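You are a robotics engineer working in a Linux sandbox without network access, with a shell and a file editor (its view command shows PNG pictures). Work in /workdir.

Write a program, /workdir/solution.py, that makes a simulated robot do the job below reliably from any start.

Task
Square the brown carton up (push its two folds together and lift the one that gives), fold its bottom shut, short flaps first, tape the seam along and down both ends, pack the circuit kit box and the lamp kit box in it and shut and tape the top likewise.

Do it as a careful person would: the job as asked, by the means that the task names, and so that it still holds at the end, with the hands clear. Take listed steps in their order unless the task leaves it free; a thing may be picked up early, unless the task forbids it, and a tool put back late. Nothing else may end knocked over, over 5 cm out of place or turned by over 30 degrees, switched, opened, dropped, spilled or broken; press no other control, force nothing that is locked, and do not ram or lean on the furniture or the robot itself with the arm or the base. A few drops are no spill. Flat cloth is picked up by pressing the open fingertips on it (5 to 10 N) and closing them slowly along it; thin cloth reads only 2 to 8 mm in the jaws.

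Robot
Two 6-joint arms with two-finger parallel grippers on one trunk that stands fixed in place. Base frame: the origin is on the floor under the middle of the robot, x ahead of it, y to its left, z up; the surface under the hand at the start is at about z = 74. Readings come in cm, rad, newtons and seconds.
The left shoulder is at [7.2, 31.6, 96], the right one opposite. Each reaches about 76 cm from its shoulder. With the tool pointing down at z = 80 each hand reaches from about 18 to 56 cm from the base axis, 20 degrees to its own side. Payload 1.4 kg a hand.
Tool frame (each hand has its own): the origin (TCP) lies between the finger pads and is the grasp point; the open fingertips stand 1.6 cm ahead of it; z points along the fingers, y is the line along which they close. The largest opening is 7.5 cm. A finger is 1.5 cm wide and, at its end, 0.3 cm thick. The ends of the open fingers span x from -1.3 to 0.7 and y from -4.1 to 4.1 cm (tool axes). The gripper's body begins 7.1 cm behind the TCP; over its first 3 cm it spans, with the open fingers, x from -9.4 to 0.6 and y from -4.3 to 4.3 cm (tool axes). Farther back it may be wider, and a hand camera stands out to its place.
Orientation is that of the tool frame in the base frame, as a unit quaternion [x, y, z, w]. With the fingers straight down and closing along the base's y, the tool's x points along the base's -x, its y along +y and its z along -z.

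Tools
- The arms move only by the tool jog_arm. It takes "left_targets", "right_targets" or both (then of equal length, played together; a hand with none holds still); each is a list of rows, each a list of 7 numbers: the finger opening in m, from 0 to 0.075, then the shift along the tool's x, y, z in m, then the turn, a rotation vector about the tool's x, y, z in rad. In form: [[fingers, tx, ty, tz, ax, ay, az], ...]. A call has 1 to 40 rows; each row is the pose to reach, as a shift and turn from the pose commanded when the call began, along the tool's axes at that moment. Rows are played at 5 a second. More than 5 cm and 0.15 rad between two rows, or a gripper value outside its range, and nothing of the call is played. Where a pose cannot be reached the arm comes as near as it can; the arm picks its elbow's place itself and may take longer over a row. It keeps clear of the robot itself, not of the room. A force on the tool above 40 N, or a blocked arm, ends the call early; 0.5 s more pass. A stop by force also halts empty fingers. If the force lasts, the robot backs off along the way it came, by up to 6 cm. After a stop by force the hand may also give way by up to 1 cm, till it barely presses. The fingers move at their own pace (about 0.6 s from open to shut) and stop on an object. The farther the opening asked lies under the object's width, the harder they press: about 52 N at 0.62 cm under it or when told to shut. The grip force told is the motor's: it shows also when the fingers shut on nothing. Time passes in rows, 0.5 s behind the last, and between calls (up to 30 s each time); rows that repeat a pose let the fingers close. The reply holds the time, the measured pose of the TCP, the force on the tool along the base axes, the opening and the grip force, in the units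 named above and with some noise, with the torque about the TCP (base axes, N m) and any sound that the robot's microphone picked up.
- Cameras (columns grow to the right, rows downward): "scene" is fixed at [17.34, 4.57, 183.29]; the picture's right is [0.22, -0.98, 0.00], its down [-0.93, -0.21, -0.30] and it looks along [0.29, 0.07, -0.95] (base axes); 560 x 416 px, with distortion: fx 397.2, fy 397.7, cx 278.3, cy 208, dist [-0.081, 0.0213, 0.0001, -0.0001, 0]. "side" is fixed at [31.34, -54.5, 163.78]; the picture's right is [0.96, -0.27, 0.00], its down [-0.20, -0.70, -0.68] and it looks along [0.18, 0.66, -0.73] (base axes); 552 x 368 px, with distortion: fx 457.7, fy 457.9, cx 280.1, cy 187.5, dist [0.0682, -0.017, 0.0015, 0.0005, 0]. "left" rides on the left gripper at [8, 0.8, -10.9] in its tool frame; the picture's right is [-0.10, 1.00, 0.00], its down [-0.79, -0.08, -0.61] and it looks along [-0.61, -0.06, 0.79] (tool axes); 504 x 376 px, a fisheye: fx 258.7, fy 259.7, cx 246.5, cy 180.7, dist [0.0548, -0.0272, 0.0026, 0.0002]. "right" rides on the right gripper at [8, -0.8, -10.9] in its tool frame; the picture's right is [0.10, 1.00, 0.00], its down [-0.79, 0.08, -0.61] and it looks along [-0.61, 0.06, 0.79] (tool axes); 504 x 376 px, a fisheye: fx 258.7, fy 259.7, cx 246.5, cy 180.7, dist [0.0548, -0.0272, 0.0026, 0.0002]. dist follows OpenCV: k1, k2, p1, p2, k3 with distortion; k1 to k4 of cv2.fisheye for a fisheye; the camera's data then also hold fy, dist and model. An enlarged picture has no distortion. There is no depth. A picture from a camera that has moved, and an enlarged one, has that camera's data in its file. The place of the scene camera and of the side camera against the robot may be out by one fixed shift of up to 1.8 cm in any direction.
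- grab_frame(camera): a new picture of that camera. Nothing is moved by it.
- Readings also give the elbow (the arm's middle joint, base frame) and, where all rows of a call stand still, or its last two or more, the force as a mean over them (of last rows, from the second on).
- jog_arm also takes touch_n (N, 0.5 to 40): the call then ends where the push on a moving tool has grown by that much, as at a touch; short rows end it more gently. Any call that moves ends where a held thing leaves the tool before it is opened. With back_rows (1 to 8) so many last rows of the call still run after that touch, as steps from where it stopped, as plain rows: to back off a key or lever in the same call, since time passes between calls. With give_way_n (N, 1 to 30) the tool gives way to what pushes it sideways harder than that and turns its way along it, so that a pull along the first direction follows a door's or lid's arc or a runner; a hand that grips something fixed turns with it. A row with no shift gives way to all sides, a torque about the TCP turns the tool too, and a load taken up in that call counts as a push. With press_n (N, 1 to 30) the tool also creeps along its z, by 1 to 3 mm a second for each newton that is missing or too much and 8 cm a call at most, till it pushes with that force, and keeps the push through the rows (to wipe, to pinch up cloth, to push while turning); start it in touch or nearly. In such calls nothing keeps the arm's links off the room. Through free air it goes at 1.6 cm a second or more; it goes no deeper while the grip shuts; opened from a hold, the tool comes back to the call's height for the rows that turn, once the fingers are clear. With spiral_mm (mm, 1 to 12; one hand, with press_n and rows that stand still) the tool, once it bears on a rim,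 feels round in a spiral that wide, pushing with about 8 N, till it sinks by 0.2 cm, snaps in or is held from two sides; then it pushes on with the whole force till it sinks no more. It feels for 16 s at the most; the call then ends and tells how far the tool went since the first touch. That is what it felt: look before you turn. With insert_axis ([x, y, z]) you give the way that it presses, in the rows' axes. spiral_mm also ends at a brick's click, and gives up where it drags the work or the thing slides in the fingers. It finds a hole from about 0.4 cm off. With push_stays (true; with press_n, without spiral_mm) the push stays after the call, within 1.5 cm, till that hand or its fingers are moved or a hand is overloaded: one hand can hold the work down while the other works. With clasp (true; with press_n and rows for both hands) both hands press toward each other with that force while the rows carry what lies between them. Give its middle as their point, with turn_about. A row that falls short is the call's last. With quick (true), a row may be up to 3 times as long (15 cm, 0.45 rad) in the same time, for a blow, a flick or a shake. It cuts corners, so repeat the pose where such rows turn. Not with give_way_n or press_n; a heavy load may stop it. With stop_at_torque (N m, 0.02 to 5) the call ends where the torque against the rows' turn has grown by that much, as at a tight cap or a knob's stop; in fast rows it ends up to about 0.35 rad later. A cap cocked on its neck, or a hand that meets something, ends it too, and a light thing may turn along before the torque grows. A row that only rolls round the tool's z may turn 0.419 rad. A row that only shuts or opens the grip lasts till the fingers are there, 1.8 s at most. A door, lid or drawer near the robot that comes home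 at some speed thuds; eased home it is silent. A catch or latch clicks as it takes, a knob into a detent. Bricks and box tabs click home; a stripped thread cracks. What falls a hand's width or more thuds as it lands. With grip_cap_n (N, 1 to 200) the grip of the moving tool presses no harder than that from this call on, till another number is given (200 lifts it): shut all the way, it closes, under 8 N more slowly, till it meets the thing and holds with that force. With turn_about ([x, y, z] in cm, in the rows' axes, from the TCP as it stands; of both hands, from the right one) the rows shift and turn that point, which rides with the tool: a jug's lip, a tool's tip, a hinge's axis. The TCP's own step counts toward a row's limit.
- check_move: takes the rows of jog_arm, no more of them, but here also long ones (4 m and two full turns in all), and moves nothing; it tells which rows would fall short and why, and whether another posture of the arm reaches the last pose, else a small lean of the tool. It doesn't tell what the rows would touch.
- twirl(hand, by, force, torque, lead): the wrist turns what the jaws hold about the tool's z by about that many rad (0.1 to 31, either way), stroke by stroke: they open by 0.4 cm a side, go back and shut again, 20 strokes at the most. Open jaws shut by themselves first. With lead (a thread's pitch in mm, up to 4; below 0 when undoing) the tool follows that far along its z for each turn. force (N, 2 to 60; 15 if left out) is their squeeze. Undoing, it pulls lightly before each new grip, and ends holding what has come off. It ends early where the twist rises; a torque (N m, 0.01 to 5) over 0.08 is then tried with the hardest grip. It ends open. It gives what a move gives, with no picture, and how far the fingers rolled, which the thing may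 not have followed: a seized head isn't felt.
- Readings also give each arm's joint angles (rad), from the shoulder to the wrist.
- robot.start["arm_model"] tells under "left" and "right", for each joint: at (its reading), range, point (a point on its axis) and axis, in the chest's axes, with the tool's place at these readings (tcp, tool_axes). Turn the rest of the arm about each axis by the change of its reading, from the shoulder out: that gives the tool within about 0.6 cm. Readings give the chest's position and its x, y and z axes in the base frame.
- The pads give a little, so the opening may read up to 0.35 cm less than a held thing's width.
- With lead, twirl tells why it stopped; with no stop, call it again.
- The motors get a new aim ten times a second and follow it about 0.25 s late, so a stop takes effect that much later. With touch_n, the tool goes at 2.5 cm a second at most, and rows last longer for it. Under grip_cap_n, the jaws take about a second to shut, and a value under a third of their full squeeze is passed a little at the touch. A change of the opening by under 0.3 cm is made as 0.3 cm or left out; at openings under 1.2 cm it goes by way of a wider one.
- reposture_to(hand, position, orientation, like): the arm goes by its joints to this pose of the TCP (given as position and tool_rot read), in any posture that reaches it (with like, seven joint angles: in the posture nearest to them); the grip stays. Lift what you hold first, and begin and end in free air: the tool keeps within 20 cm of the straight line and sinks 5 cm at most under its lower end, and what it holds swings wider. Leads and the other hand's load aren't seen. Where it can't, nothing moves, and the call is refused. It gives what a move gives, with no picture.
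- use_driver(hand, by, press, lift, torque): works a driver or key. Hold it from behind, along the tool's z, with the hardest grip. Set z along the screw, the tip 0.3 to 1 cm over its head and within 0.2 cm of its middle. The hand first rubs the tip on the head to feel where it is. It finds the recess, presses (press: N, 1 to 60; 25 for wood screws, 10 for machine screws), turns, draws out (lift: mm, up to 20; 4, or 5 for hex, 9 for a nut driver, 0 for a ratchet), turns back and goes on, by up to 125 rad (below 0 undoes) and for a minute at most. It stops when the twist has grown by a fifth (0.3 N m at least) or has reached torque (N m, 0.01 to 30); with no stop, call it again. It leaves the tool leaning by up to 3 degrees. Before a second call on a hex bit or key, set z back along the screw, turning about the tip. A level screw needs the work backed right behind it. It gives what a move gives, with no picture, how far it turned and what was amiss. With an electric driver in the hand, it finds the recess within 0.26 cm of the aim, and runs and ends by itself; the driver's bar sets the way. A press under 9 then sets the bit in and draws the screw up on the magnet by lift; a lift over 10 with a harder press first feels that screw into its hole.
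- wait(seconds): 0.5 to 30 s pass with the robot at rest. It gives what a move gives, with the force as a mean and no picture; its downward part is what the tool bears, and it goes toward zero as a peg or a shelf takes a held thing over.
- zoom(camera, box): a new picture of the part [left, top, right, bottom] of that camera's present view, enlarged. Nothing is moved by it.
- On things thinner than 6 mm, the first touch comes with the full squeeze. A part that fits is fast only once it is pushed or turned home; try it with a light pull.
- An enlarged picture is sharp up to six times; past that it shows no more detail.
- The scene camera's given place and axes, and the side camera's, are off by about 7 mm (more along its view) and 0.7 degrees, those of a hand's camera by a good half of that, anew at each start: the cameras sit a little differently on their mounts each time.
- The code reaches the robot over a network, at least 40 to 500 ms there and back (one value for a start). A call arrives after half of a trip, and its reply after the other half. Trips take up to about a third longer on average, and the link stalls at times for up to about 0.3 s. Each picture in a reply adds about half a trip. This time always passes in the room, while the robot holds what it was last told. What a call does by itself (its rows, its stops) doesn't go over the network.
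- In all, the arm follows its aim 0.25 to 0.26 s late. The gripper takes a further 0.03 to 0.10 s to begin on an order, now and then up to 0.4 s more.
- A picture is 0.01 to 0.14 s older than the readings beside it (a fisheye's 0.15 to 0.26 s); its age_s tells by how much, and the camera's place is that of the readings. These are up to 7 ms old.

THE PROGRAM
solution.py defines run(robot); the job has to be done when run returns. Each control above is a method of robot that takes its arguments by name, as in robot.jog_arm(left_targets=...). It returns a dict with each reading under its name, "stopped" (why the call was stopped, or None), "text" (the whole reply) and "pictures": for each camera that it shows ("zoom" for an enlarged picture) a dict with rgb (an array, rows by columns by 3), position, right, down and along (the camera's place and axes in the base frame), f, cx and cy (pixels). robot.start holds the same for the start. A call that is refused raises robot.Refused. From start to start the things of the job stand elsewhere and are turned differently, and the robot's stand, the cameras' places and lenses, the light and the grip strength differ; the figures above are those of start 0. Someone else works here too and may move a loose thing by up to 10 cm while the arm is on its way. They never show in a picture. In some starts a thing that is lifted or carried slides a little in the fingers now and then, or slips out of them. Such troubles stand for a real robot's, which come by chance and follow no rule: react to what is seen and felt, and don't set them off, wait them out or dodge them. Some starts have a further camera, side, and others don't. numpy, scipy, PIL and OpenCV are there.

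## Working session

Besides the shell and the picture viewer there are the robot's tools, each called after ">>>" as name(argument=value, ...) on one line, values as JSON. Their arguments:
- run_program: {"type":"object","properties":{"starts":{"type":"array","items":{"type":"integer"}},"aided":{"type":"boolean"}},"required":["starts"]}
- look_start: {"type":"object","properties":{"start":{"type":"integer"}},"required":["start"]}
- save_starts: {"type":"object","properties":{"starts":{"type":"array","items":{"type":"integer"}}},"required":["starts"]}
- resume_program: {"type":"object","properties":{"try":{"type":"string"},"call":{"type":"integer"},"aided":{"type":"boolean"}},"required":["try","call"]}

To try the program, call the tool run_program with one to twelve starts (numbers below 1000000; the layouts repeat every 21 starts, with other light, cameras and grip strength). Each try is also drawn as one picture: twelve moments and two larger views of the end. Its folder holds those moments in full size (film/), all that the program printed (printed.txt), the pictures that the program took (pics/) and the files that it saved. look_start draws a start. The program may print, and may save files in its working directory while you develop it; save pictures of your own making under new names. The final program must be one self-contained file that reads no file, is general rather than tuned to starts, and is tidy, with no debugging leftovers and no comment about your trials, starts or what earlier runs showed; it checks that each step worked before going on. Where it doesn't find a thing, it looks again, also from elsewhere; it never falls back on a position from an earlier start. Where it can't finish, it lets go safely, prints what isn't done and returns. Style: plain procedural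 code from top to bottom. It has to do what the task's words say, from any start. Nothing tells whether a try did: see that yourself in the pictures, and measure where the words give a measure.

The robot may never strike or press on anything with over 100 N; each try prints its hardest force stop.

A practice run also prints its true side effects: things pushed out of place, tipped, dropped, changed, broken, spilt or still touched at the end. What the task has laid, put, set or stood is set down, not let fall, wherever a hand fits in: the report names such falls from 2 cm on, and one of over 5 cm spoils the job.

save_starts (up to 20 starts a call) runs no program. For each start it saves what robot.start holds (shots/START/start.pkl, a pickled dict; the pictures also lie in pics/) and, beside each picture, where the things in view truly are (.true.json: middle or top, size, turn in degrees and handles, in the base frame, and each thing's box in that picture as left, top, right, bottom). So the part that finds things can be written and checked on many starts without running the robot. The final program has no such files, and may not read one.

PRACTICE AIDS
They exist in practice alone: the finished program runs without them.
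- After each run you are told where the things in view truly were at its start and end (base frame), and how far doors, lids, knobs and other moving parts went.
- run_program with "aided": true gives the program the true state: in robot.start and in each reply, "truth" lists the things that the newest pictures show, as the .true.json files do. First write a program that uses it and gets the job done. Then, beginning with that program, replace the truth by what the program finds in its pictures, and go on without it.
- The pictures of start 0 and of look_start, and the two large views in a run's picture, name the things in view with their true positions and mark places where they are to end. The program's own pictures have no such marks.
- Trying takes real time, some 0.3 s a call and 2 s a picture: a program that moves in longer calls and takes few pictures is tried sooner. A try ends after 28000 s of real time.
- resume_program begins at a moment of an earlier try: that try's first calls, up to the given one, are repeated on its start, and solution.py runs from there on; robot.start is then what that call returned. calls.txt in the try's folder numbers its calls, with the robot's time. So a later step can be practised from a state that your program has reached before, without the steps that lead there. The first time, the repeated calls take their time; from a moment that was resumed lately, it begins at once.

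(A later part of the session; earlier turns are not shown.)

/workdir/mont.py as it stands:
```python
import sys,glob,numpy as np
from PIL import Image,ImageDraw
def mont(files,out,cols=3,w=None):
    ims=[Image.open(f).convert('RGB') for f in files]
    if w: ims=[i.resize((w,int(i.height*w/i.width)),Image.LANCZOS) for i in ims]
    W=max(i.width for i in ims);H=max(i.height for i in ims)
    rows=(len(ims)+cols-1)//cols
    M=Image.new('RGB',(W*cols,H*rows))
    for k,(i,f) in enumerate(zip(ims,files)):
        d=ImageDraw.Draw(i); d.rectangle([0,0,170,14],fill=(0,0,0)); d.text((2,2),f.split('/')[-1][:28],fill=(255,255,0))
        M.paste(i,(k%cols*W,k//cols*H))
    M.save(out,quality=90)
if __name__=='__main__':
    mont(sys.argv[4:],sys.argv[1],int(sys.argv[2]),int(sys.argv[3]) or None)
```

>>> run_program(starts=[97,98], aided=false)

```text
start 97: the program ran to its end; ended at 1004 s after 455 calls; force stops 0; side effects: none; picture: runs/113_start97/film.png
truly, at the start (base frame, cm): circuit kit box middle [49.5, 23.0, 77.2], turned 2.0 degrees; brown carton inside top [42.5, 4.5, 81.8], turned -90.0 degrees; lamp kit box middle [50.4, 36.1, 77.2], turned 103.0 degrees; brown carton back bottom flap middle [38.1, -10.5, 75.1], turned to 0.0 degrees (shut 90.0, open 0.0); brown carton front bottom flap middle [38.1, 4.5, 74.2], turned to 0.0 degrees (shut 90.0, open 0.0); brown carton right bottom flap middle [38.5, -14.0, 74.4], turned to -0.0 degrees (shut 90.0, open 0.0); brown carton left bottom flap middle [38.5, 8.0, 74.8], turned to 0.0 degrees (shut 90.0, open 0.0); brown carton back wall middle [47.0, -10.5, 75.1], turned to 178.0 degrees (shut 90.0, open 0.0); brown carton right wall middle [47.0, -14.0, 74.4], turned to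 2.0 degrees (shut 90.0, open 0.0); brown carton left wall middle [47.0, 8.0, 74.8], turned to 2.0 degrees (shut 90.0, open 0.0); brown carton back top flap middle [55.9, -10.5, 75.1], turned to 0.0 degrees (shut 90.0, open 0.0); brown carton right top flap middle [55.5, -14.0, 74.4], turned to -0.0 degrees (shut 90.0, open 0.0); brown carton front top flap middle [55.9, 4.5, 74.2], turned to 0.0 degrees (shut 90.0, open 0.0); brown carton left top flap middle [55.5, 8.0, 74.8], turned to 0.0 degrees (shut 90.0, open 0.0); red tape gun middle [50.4, -34.6, 76.9], turned 10.0 degrees
truly, at the end (base frame, cm): brown carton middle [40.8, -3.2, 79.2], turned 14.0 degrees; circuit kit box middle [42.8, -15.9, 78.0], turned -166.0 degrees; brown carton inside top [42.7, -10.7, 74.8], turned 14.0 degrees; lamp kit box middle [41.6, -8.4, 78.0], turned 19.0 degrees; red tape gun middle [51.0, -34.8, 76.9], turned 10.0 degrees; brown carton left top flap middle [35.6, -12.4, 83.9], turned to 90.0 degrees (shut 90.0, open 0.0); brown carton left wall middle [31.9, -13.4, 79.2], turned to 89.3 degrees (shut 90.0, open 0.0); brown carton back wall middle [44.7, -18.1, 79.2], turned to 90.7 degrees (shut 90.0, open 0.0); brown carton back top flap middle [43.8, -14.4, 84.3], turned to 90.1 degrees (shut 90.0, open 0.0); brown carton left bottom flap middle [35.6, -12.4, 74.5], turned to 89.7 degrees (shut 90.0, open 0.0); scrap tray middle [56.5, -68.0, 75.5], turned -90.0 degrees; brown carton back bottom flap middle [43.8, -14.4, 74.2], turned to 90.0 degrees (shut 90.0, open 0.0)
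truly, parts that move: brown carton back bottom flap turns from 90 (shut) to 0 (open) degrees: 0 at the start, -1.7 to 90.3 on the way, 90 at the end; brown carton front bottom flap turns from 90 (shut) to 0 (open) degrees: 0 at the start, 0 to 90.3 on the way, 90 at the end; brown carton right bottom flap turns from 90 (shut) to 0 (open) degrees: -0 at the start, -0 to 120.1 on the way, 89.7 at the end; brown carton left bottom flap turns from 90 (shut) to 0 (open) degrees: 0 at the start, 0 to 122.8 on the way, 89.7 at the end; brown carton back wall turns from 90 (shut) to 0 (open) degrees: 178 at the start, 45 to 178 on the way, 90.7 at the end; brown carton right wall turns from 90 (shut) to 0 (open) degrees: 2 at the start, 2 to 135 on the way, 89.3 at the end; brown carton left wall turns from 90 (shut) to 0 (open) degrees: 2 at the start, 2 to 135 on the way, 89.3 at the end; brown carton back top flap turns from 90 (shut) to 0 (open) degrees: 0 at the start, 0 to 90.3 on the way, 90.1 at the end

start 98: the program ran to its end; ended at 804 s after 378 calls; force stops 0; side effects: none; picture: runs/113_start98/film.png
truly, at the start (base frame, cm): brown carton middle [53.0, -17.0, 74.2], turned -114.0 degrees; circuit kit box middle [65.9, 0.2, 77.2], turned -42.0 degrees; brown carton inside top [48.9, -15.2, 81.8], turned -114.0 degrees; lamp kit box middle [78.3, 13.1, 77.2], turned -180.0 degrees; brown carton back bottom flap middle [38.8, -27.2, 75.1], turned to 0.0 degrees (shut 90.0, open 0.0); brown carton front bottom flap middle [44.8, -13.5, 74.2], turned to 0.0 degrees (shut 90.0, open 0.0); brown carton left bottom flap middle [46.6, -10.4, 74.8], turned to 0.0 degrees (shut 90.0, open 0.0); brown carton right bottom flap middle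 [37.7, -30.6, 74.4], turned to -0.0 degrees (shut 90.0, open 0.0); brown carton back wall middle [46.9, -30.8, 75.1], turned to 178.0 degrees (shut 90.0, open 0.0); brown carton left wall middle [54.4, -13.8, 74.8], turned to 2.0 degrees (shut 90.0, open 0.0); brown carton right wall middle [45.5, -34.0, 74.4], turned to 2.0 degrees (shut 90.0, open 0.0); brown carton back top flap middle [55.1, -34.3, 75.1], turned to 0.0 degrees (shut 90.0, open 0.0); brown carton front top flap middle [61.1, -20.6, 74.2], turned to 0.0 degrees (shut 90.0, open 0.0); brown carton left top flap middle [62.2, -17.3, 74.8], turned to 0.0 degrees (shut 90.0, open 0.0); brown carton right top flap middle [53.3, -37.4, 74.4], turned to -0.0 degrees (shut 90.0, open 0.0); red tape gun middle [36.8, -47.4, 76.9], turned -24.0 degrees
truly, at the end (base frame, cm): brown carton middle [45.1, -24.0, 79.2], turned -9.0 degrees; circuit kit box middle [69.7, -34.9, 77.2], turned 45.0 degrees; brown carton inside top [43.9, -31.5, 74.8], turned -9.0 degrees; lamp kit box middle [44.6, -35.0, 78.0], turned 174.0 degrees; brown carton left top flap middle [32.8, -29.9, 87.7], turned to -1.5 degrees (shut 90.0, open 0.0); brown carton back top flap middle [42.9, -39.2, 88.1], turned to -0.2 degrees (shut 90.0, open 0.0); red tape gun middle [37.9, -47.9, 76.9], turned -24.0 degrees; brown carton left wall middle [32.9, -29.9, 79.2], turned to 89.5 degrees (shut 90.0, open 0.0); brown carton back wall middle [42.9, -39.2, 79.2], turned to 90.5 degrees (shut 90.0, open 0.0); brown carton left bottom flap middle [36.7, -30.4, 74.6], turned to 89.9 degrees (shut 90.0, open 0.0); brown carton front top flap middle [45.1, -24.1, 88.1], turned to 1.3 degrees (shut 90.0, open 0.0); brown carton back bottom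 flap middle [43.5, -35.4, 74.2], turned to 90.0 degrees (shut 90.0, open 0.0); brown carton right top flap middle [55.0, -33.3, 87.7], turned to 0.1 degrees (shut 90.0, open 0.0); scrap tray middle [9.5, -70.4, 75.5], turned -135.0 degrees; brown carton front bottom flap middle [44.5, -27.7, 74.2], turned to 90.2 degrees (shut 90.0, open 0.0); brown carton right wall middle [55.1, -33.3, 79.2], turned to 89.5 degrees (shut 90.0, open 0.0)
truly, parts that move: brown carton back bottom flap turns from 90 (shut) to 0 (open) degrees: 0 at the start, -1.8 to 90.3 on the way, 90 at the end; brown carton front bottom flap turns from 90 (shut) to 0 (open) degrees: 0 at the start, -1.2 to 90.3 on the way, 90.2 at the end; brown carton left bottom flap turns from 90 (shut) to 0 (open) degrees: 0 at the start, 0 to 126.6 on the way, 89.9 at the end; brown carton right bottom flap turns from 90 (shut) to 0 (open) degrees: -0 at the start, -0 to 121.1 on the way, 89.9 at the end; brown carton back wall turns from 90 (shut) to 0 (open) degrees: 178 at the start, 45 to 178 on the way, 90.5 at the end; brown carton left wall turns from 90 (shut) to 0 (open) degrees: 2 at the start, 2 to 135 on the way, 89.5 at the end; brown carton right wall turns from 90 (shut) to 0 (open) degrees: 2 at the start, 2 to 135 on the way, 89.5 at the end; brown carton back top flap turns from 90 (shut) to 0 (open) degrees: 0 at the start, -0.4 to 10.1 on the way, -0.2 at the end
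Stopped: the circuit kit box is not to be seen. Not done: pack the kit boxes, fold the top shut, tape the top.
```

View /workdir/runs/113_start98/film.png

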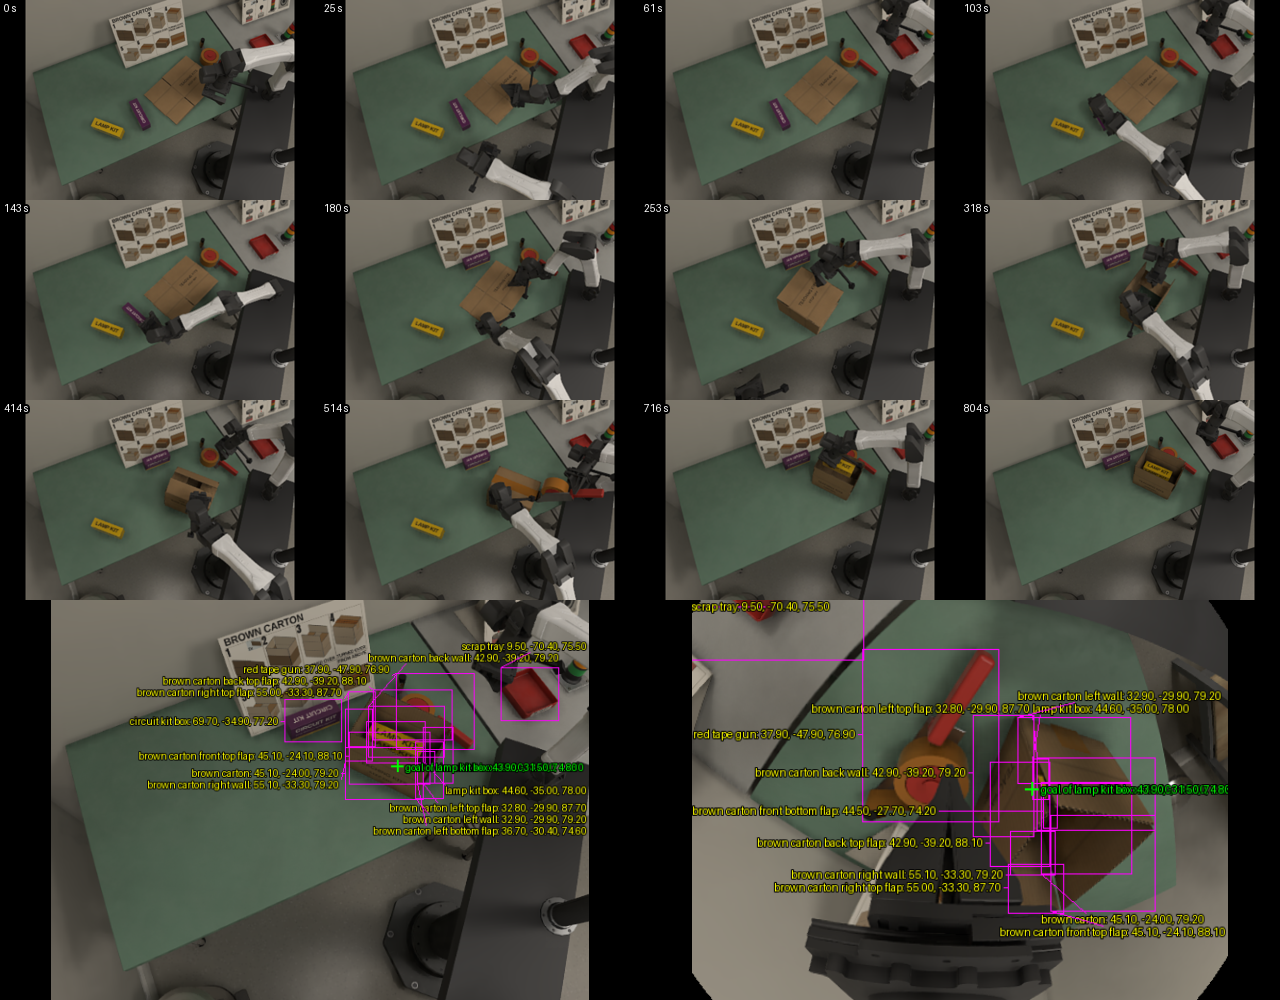

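View /workdir/runs/113_start97/film.png

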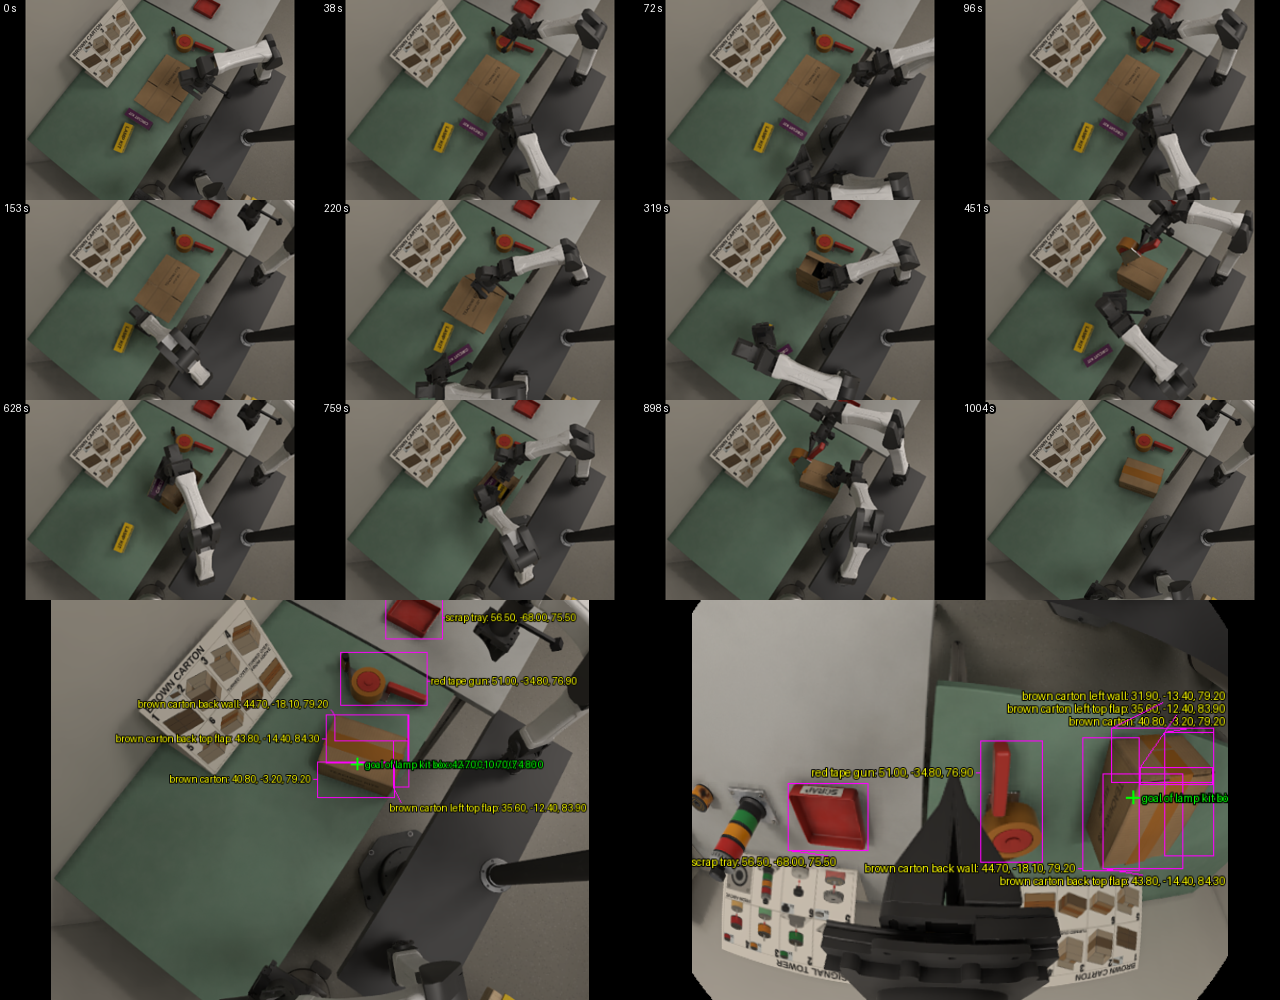

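```bash
cd /workdir; ls runs/113_start98; ls runs/113_start98/pics | tail -40 | tr '\n' ' '; tail -75 runs/113_start98/calls.txt | cut -c1-150
```

```text
calls.txt
film
film.png
pics
printed.txt
solution.py
394_left.json 394_left.png 395_right.json 395_right.png 397_zoom.json 397_zoom.png 398_zoom.json 398_zoom.png 399_zoom.json 399_zoom.png 400_zoom.json 400_zoom.png 401_zoom.json 401_zoom.png 403_zoom.json 403_zoom.png 404_zoom.json 404_zoom.png 406_zoom.json 406_zoom.png 407_left.json 407_left.png 408_right.json 408_right.png 410_zoom.json 410_zoom.png 411_left.json 411_left.png 412_right.json 412_right.png 414_zoom.json 414_zoom.png 415_left.json 415_left.png 416_right.json 416_right.png 418_zoom.json 418_zoom.png 419_zoom.json 419_zoom.png 304 688.0 s zoom
305 688.5 s zoom
306 689.1 s zoom
307 689.5 s zoom
308 695.2 s jog_arm
309 695.5 s zoom
310 695.9 s grab_frame
311 697.8 s jog_arm
312 701.0 s jog_arm
313 704.3 s jog_arm
314 711.6 s jog_arm
315 711.9 s zoom
316 713.4 s jog_arm
317 716.2 s jog_arm
318 718.4 s jog_arm
319 720.4 s jog_arm
320 722.2 s jog_arm
321 723.6 s jog_arm
322 725.1 s jog_arm
323 729.1 s jog_arm
324 732.4 s jog_arm
325 732.6 s zoom
326 733.1 s zoom
327 736.2 s jog_arm
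328 736.5 s grab_frame
329 739.7 s jog_arm
330 740.1 s zoom
331 740.6 s zoom
332 741.0 s zoom
333 741.6 s zoom
334 744.9 s jog_arm
335 745.2 s zoom
336 745.8 s zoom
337 749.1 s jog_arm
338 749.4 s zoom
339 749.8 s grab_frame
340 750.2 s grab_frame
341 753.5 s jog_arm
342 753.7 s zoom
343 754.1 s grab_frame
344 754.6 s grab_frame
345 757.8 s jog_arm
346 758.1 s zoom
347 758.5 s grab_frame
348 758.9 s grab_frame
349 763.0 s jog_arm
350 763.2 s zoom
351 764.4 s zoom
352 764.9 s zoom
353 765.3 s zoom
354 765.9 s zoom
355 769.2 s jog_arm
356 769.5 s zoom
357 770.1 s zoom
358 773.4 s jog_arm
359 773.6 s zoom
360 774.0 s grab_frame
361 774.5 s grab_frame
362 777.7 s jog_arm
363 778.0 s zoom
364 778.4 s grab_frame
365 778.8 s grab_frame
366 782.1 s jog_arm
367 782.3 s zoom
368 782.7 s grab_frame
369 783.2 s grab_frame
370 787.2 s jog_arm
371 787.5 s zoom
372 788.6 s zoom
373 790.8 s jog_arm
374 794.0 s jog_arm
375 795.6 s jog_arm
376 798.8 s jog_arm
377 800.6 s jog_arm
378 803.8 s jog_arm
```

```bash
cd /workdir && ls runs/113_start98/pics/*.png | tail -42 | xargs -n1 basename | tr '\n' ' '; P=runs/113_start98/pics; python3 mont.py v/a.jpg 4 400 $(ls $P/*zoom.png | tail -24 | head -12); sed -n '/^def locate/,/^def find/p' src/sight.py; cat src/kits.py | sed -n 1,200p
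```

```text
350_zoom.png 351_zoom.png 352_zoom.png 354_zoom.png 355_right.png 360_zoom.png 371_zoom.png 372_zoom.png 374_right.png 376_zoom.png 377_zoom.png 378_zoom.png 379_zoom.png 381_zoom.png 382_zoom.png 384_zoom.png 385_left.png 386_right.png 388_zoom.png 389_left.png 391_right.png 393_zoom.png 394_left.png 395_right.png 397_zoom.png 398_zoom.png 399_zoom.png 400_zoom.png 401_zoom.png 403_zoom.png 404_zoom.png 406_zoom.png 407_left.png 408_right.png 410_zoom.png 411_left.png 412_right.png 414_zoom.png 415_left.png 416_right.png 418_zoom.png 419_zoom.png def locate(pictures, shape, *guesses):
    """The place of a shape near one of some guesses, or None if the pictures bear none of them out."""
    best, least = None, 0.5
    for guess in guesses:
        place, doubt, share = fit(pictures, lambda v: moved(shape, v), guess, [5, 5, 15])
        if os.environ.get("V") or share < .65 and guess is guesses[0]: print("  locate", list(shape), f1(doubt, 2), round(share, 2)) #D
        slack = 2.2 if share > 0.85 and shape.keys() <= {"purple", "yellow"} else 1
        if share > least + 0.1 * (guess is not guesses[0]) and (doubt / slack < [0.25, 0.25, 1.3]).all():
            best, least = place, share
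        if least > 0.7:
            break
    return best


def survey(picture):
    """Map how far each place on the table is from its edge, or from anything on it but the things of the job."""
    free = (top_view(picture, "card", 0) < -0.3).astype(np.uint8)
    taken, lens_at = np.zeros_like(free), picture["eye"][:3, 3]
    for name, place in PLACE.items():
        points = np.vstack([faces for _, faces in moved(SHAPES[name], place)]).reshape(-1, 3) - lens_at
        shadow = lens_at + points * (TABLE - lens_at[2]) / points[:, 2:]
        cv2.fillConvexPoly(taken, cv2.convexHull(np.rint(2 * (shadow[:, :2] - GRID[0, 0])[:, ::-1]).astype(np.int32)), 1)
    _, labels, sizes, _ = cv2.connectedComponentsWithStats(cv2.erode(free, np.ones((5, 5))))
    wide = ((labels > 0) & (sizes[labels, cv2.CC_STAT_AREA] > 400)).astype(np.uint8)
    table = cv2.fillConvexPoly(np.zeros_like(free), cv2.convexHull(cv2.findNonZero(wide)), 1)
    free = cv2.medianBlur(free | cv2.dilate(taken, np.ones((5, 5))) & cv2.dilate(table, np.ones((5, 5))), 5)
    STATE["room"] = (cv2.distanceTransform(free, cv2.DIST_L2, 5) - cv2.distanceTransform(1 - free, cv2.DIST_L2, 5)) / 2


def rim(T, x, y):
    """Points all over a level rectangle with these half sizes."""
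    return at(T, np.mgrid[-x:x:np.ceil(x + 1) * 1j, -y:y:np.ceil(y + 1) * 1j, 0:1].reshape(3, -1).T)


def room(points):
    """How far the outermost of some points is inside the free part of the table."""
    index = np.clip(np.rint(2 * (points[:, :2] - GRID[0, 0])).astype(int), 0, np.array(GRID.shape[:2]) - 1)
    return STATE["room"][index[:, 0], index[:, 1]].min()


def set_errors(errors, pictures):
    """Put errors into the model: per arm those of its joints, stand and camera, then the scene camera's and the table's height."""
    for hand, e in zip(HANDS, errors[:36].reshape(2, 3, 6)):
        ARM[hand].update(zero=e[0].copy(), stand=frame(BASE[hand] + errors[42] * UP) @ twist(e[1]) @ frame(-BASE[hand]))
        MOUNT[hand] = twist(e[2])
    MOUNT["scene"] = twist(errors[36:42])
    for picture in pictures:
        picture["eye"] = eye(picture)


def adjust(pictures, names):
    """Fit the errors of the arms and cameras, and the places of some things, to the pictures."""
    def model(values):
        set_errors(values[:43], pictures)
        return [part for name, place in zip(names, values[43:].reshape(-1, 3)) for part in moved(SHAPES[name], place)]

    arm = [0.045] * 6 + [0.5, 0.5, 0.3, 0.007, 0.007, 0.002] + [0.3] * 3 + [0.008] * 3
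    spread = arm * 2 + [1.3] * 3 + [0.014] * 3 + [0.7] + [4, 4, 8] * len(names)
    values, _, share = fit(pictures, model, np.r_[np.zeros(43), np.ravel([PLACE[name] for name in names])], spread, (80, 50, 30, 20, 12, 8, 5, 4))
    PLACE.update(zip(names, values[43:].reshape(-1, 3)))
    return share


# ---------------------------------------------------------------- getting about

def bounds(name, place=None):
    """The pose and half sizes of the box round a thing."""
    points = np.vstack(list(SHAPES[name].values())).reshape(-1, 3)
    low, high = points.min(0), points.max(0)
    return placed(*(PLACE[name] if place is None else place)) @ frame((low + high) / 2), (high - low) / 2


def look_at(name, place=None):
    box, half = bounds(name, place)
    return look("scene", box[:3, 3], np.linalg.norm(half) + 7)


def boxes_of(name):
    if name != "tape gun":
        return [bounds(name)]
    parts = (([-10.7, 6.2], [4.9, 4.9, 2.9]), ([-22, 3.6], [7.5, 1.2, 1.8]), ([-4, 1.5], [5.5, 3, 2.9]))
    return [(placed(*PLACE[name]) @ frame([*middle, 2.9]), np.array(half)) for middle, half in parts]


def obstacles(*but):
    return [box for name in PLACE if name not in but for box in boxes_of(name)]


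def distance(points, boxes):
    """How far the nearest of some points is from the nearest of some boxes."""
    return min([np.inf] + [gap_to(np.c_[points, np.zeros(len(points))], *box).min() for box in boxes])


def raised(hand, T, by):
    """A pose lifted by that much, or as near to it as the arm gets."""
    if not by:
        return T
    inward = unit((BASE[hand] - T[:3, 3]) * [1, 1, 0])
    for back in np.arange(0, 15, 0.5):
        q = reading_for(hand, frame(by * UP + back * inward) @ T)[0]
        if q[2] > LOW[2] + 0.1 + 0.01 * by:
            break
    return true_pose(hand, np.clip(q, LOW + 0.1, HIGH - 0.1))


def free_way(hand, B, opening):
    """Waypoints from where a hand is to a pose, over whatever stands in the way."""
    A, routes = ARM[hand]["aim"], []
    for up, down in sorted(itertools.product((0, 4, 9, 15), repeat=2), key=sum):
        route = [raised(hand, A, up)] + swing(hand, raised(hand, A, up), raised(hand, B, down), 8)
        routes.append((min(clear(hand, T, max(opening, ARM[hand]["grip"]), obstacles()) for T in route), route))
        if routes[-1][0] > 2.5:
            break
    route = max(routes, key=lambda r: r[0])[1]
    return [route[0]] + [(T, opening) for T in route[1:] + [B]]


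def travel(**goals):
    """Bring hands to (pose, opening) through free air; if they are held up on the way, go on from higher up."""
    for _ in range(3):
        move(**{hand: free_way(hand, *goal) for hand, goal in goals.items()}, step=4.2, turn=0.125, hold=1, fresh=True)
        behind = [hand for hand, (B, _) in goals.items() if apart(ARM[hand]["aim"], B)[0] > 4]
        if not behind:
            return
        move(**{hand: raised(hand, ARM[hand]["aim"], 6) for hand in behind}, step=1)
    raise Stuck("a hand's way is blocked")


def park(*hands):
    travel(**{hand: (mirrored(hand, *PARK), 0) for hand in hands})
    for hand in hands:
        if ARM[hand].get("lost") or np.linalg.norm(miss(hand)) > 2.5:
            resync(hand)


def find(name, hands=HANDS):


# ---------------------------------------------------------------- kit boxes

KITS = ("circuit kit box", "lamp kit box")


def expect(condition, trouble):
    if not condition:
        raise Stuck(trouble)


def confirm(name, hand):
    """Look at a thing from a hand that hovers over it; tell whether it is still where it was. If the hand hides too much
    of it, it is enough that the bare table shows nowhere in its place."""
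    pictures = (look_at(name), look(hand))
    seen = [locate([picture], SHAPES[name], PLACE[name]) for picture in pictures]
    print("  confirm", name, *(None if place is None else f1(place - PLACE[name], 2) for place in seen)) #D
    seen = [place for place in seen if place is not None]
    if seen:
        before, PLACE[name] = PLACE[name], seen[-1]
        return (np.abs(seen - before) < [2, 2, 10]).all()
    cores = [0.6 * dots(faces) + 0.4 * faces.mean((0, 1)) for _, faces in moved(SHAPES[name], PLACE[name])]
    print("  bare", [round(float(np.mean(sample(picture, "card", core[None]) < -0.5)), 2) for picture in pictures for core in cores]) #D
    return all(np.mean(sample(picture, "card", core[None]) < -0.5) < 0.1 for picture in pictures for core in cores)


def take(hand, name, grasp, opening, width, squeeze):
    """Close a hand on a thing that lies on the table; tell whether it is held."""
    STATE.update(busy=name, width=width) #D
    travel(**{hand: (raised(hand, placed(*PLACE[name]) @ grasp, 7), opening)})
    if not confirm(name, hand):
        return False
    T = placed(*PLACE[name]) @ grasp
    move(**{hand: raised(hand, T, 5.5)}, step=1, hold=1, learn=[hand])
    stopped = move(**{hand: T}, step=0.8, hold=1, touch_n=22)
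    if not stopped:
        settle(hand, rounds=1, within=0.3)
        move(**{hand: (T, 0)}, hold=6, grip_cap_n=squeeze)
        show("gripped", [hand]) #D
        if abs(ARM[hand]["gap"] - width) < 0.6:
            ARM[hand]["held"] = {"name": name, "grasp": grasp, "opening": opening}
            return True
        move(**{hand: (T, opening)}, hold=3)
    move(**{hand: raised(hand, T, 7)}, step=1.5, fresh=True, grip_cap_n=200)
    return False


def let_go(hand, opening, rise=7):
    T = ARM[hand]["aim"]
    ARM[hand].update(load=(0.0, np.zeros(3)), held=None)
    move(**{hand: T})
    move(**{hand: (T, opening)}, hold=3)
    move(**{hand: raised(hand, T, rise)}, step=1.5, fresh=True, grip_cap_n=200)
    STATE.update(busy=None, width=0) #D


def put_back(hand, place=None):
    """Set down what a hand holds at a place, or else where it was taken from."""
    held = ARM[hand]["held"]
    place = PLACE[held["name"]] if place is None else place
    P = placed(*place) @ held["grasp"]
    for _ in range(3):
        move(**{hand: swing(hand, ARM[hand]["aim"], raised(hand, P, 14)) + [frame(2.5 * UP) @ P]}, hold=1, fresh=True)
        settle(hand, rounds=2)
        move(**{hand: frame(-0.2 * UP) @ P}, step=0.5, hold=1)
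        if apart(ARM[hand]["pose"], P)[0] < 2:
            break
        resync(hand)
    let_go(hand, held["opening"], 12)
    PLACE[held["name"]] = place


def after_drop(hand):
    """Take a hand that has lost its load up and away, without closing it on anything."""
    print("DROPPED", S["n"], f1(ARM[hand]["pose"][:3, 3])) #D
    move(**{hand: (raised(hand, ARM[hand]["aim"], 8), 6)}, step=1.5, fresh=True, grip_cap_n=200)
    STATE.update(busy=None, width=0) #D
    park(hand)


def kit_grasp(flip, pitch, along):
    return frame([0, 0, 0], rot("z", flip)) @ frame([along, 0, 3.9 + max(0, 38 - pitch) / 8], tool(0, pitch))


def askew(grasp, skew):
    """A grasp turned about the upright; the closing jaws turn the box into line with them."""
    return frame(grasp[:3, 3], rot("z", skew) @ grasp[:3, :3])


def take_kit(hand, name, grasp):
    """Grip a kit box, gently enough not to crush it; tell whether it is held."""
    if take(hand, name, grasp, 7.3, 4.7, 30):
        ARM[hand]["load"] = (2.0, inv(grasp)[:3, 3])
    return bool(ARM[hand].get("held"))


def kit_rim(T):
    return rim(T @ frame(3 * UP), 8, 2.4)


def in_work_area(place):
    """How deep a kit box at a place lies in the part of the table where the standing carton is moved about."""
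    return max(0, -distance(kit_rim(placed(*place)), [(placed(42, -4, 0), np.array([19, 25, 50]))]))


def kit_way(name, place, hand, grasp):
    """A kit box's straight way to a place, and the least height at which the hand and the box, should it sag, pass over everything."""
    way = [blend(placed(*PLACE[name]), placed(*place), s) for s in np.linspace(0, 1, 9)]
    others = obstacles(name)
    for height in (2.5, 5.5, 10.5, 22):
        over = [frame(height * UP) @ T for T in way]
        if min(distance(rim(T, 8, 2.4) - 2.5 * UP, others) for T in over) > 1.2 and min(clear(hand, T @ grasp, 5, others) for T in over[1:-1]) > 1:
            break
    return way, height


def relay(name, hand, unfit):
    """The best grasp, skew and new place by which one hand can set a kit box down elsewhere, and how good they are."""
    A, others = placed(*PLACE[name]), obstacles(name)
    grasps = [((90 - pitch) / 15 + abs(along) / 2 + abs(skew) / 8, (kit_grasp(flip, pitch, along), skew))
              for flip in (0, 180) for pitch in (85, 70, 55, 45, 35, 28)
              for along, skew in ((0, 0), (-3, 0), (-5.5, 0), (-7, 0), (-6.5, -20), (-6.5, 20))]
    (grasp, skew), easy = choose(grasps, lambda g, least: ease(hand, [frame(z * UP) @ A @ askew(*g) for z in (0, 3)], 7.5, others, least))
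    if easy < 0:
        return -np.inf, hand, grasp, skew, None

    def score(place, least):
        B, least = placed(*place), max(least, -150)
        fits = min(5 * room(kit_rim(B)), 4 * distance(kit_rim(B), others) - 4)
        if fits > max(least, 0):
            fits = min(fits, ease(hand, [B @ grasp], 7.5, others, max(least, 0)))
        if fits <= max(least, 0):
            return -np.inf
        fits -= unfit(name, place)
        if fits > least:
            way, height = kit_way(name, place, hand, grasp)
            fits -= (height / 5.5) ** 2 - 40 * min(0, *(room(kit_rim(T)) for T in way[1:]))
        return fits

    turned = place_of(A @ frame([0, 0, 0], grasp[:3, :3] @ TOOL0.T))[2]
    options = []
    for x, y in itertools.product(range(30, 72, 3), range(-60, 62, 3)):
        outward = np.degrees(np.arctan2(y - BASE[hand][1], x - BASE[hand][0]))
        for turn in ((outward + off - turned + 180) % 360 - 180 for off in (0, -25, 25, -50, 50)):
            options.append((np.hypot(*(A[:2, 3] - [x, y])) / 8 + abs(turn) / 90, np.array([x, y, PLACE[name][2] + turn])))
    place, fits = choose(options, score)
    return fits + min(easy, 6) - (0 if place is None else np.hypot(*(A[:2, 3] - place[:2])) / 20), hand, grasp, skew, place


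def shift_kit(name, unfit, least=-np.inf):
    """Carry a kit box low over the table, to the place that unfit(name, place) finds least fault with; tell whether there
    was a way that is good enough to try."""
    find(name)
    fits, hand, grasp, skew, place = max((relay(name, hand, unfit) for hand in HANDS), key=lambda plan: plan[0])
    if fits <= least:
        print("no shift", name, round(max(fits, -999))) #D
        return False
    print("shift", name, hand, f1(PLACE[name]), "->", f1(place), "margin", round(fits), "h", kit_way(name, place, hand, grasp)[1], "p", round(np.degrees(np.arcsin(-grasp[2, 2]))), "skew", skew) #D
    if take_kit(hand, name, askew(grasp, skew)):
        ARM[hand]["held"]["grasp"] = grasp
        PLACE[name] = place_of(placed(*PLACE[name]) @ askew(grasp, skew) @ inv(grasp))
        way, height = kit_way(name, place, hand, grasp)
        try:
            if move(**{hand: [raised(hand, T @ grasp, height) for T in way] + [raised(hand, way[-1] @ grasp, 1.2)]}, step=2, hold=1, fresh=True):
                put_back(hand)
            else:
                show("carried", [hand]) #D
                move(**{hand: raised(hand, way[-1] @ grasp, -0.1)}, step=0.5, hold=1, learn=[hand])
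                let_go(hand, 7.3)
                PLACE[name] = place
        except Dropped:
            after_drop(hand)
    park(hand)
    find(name)
    return True
```

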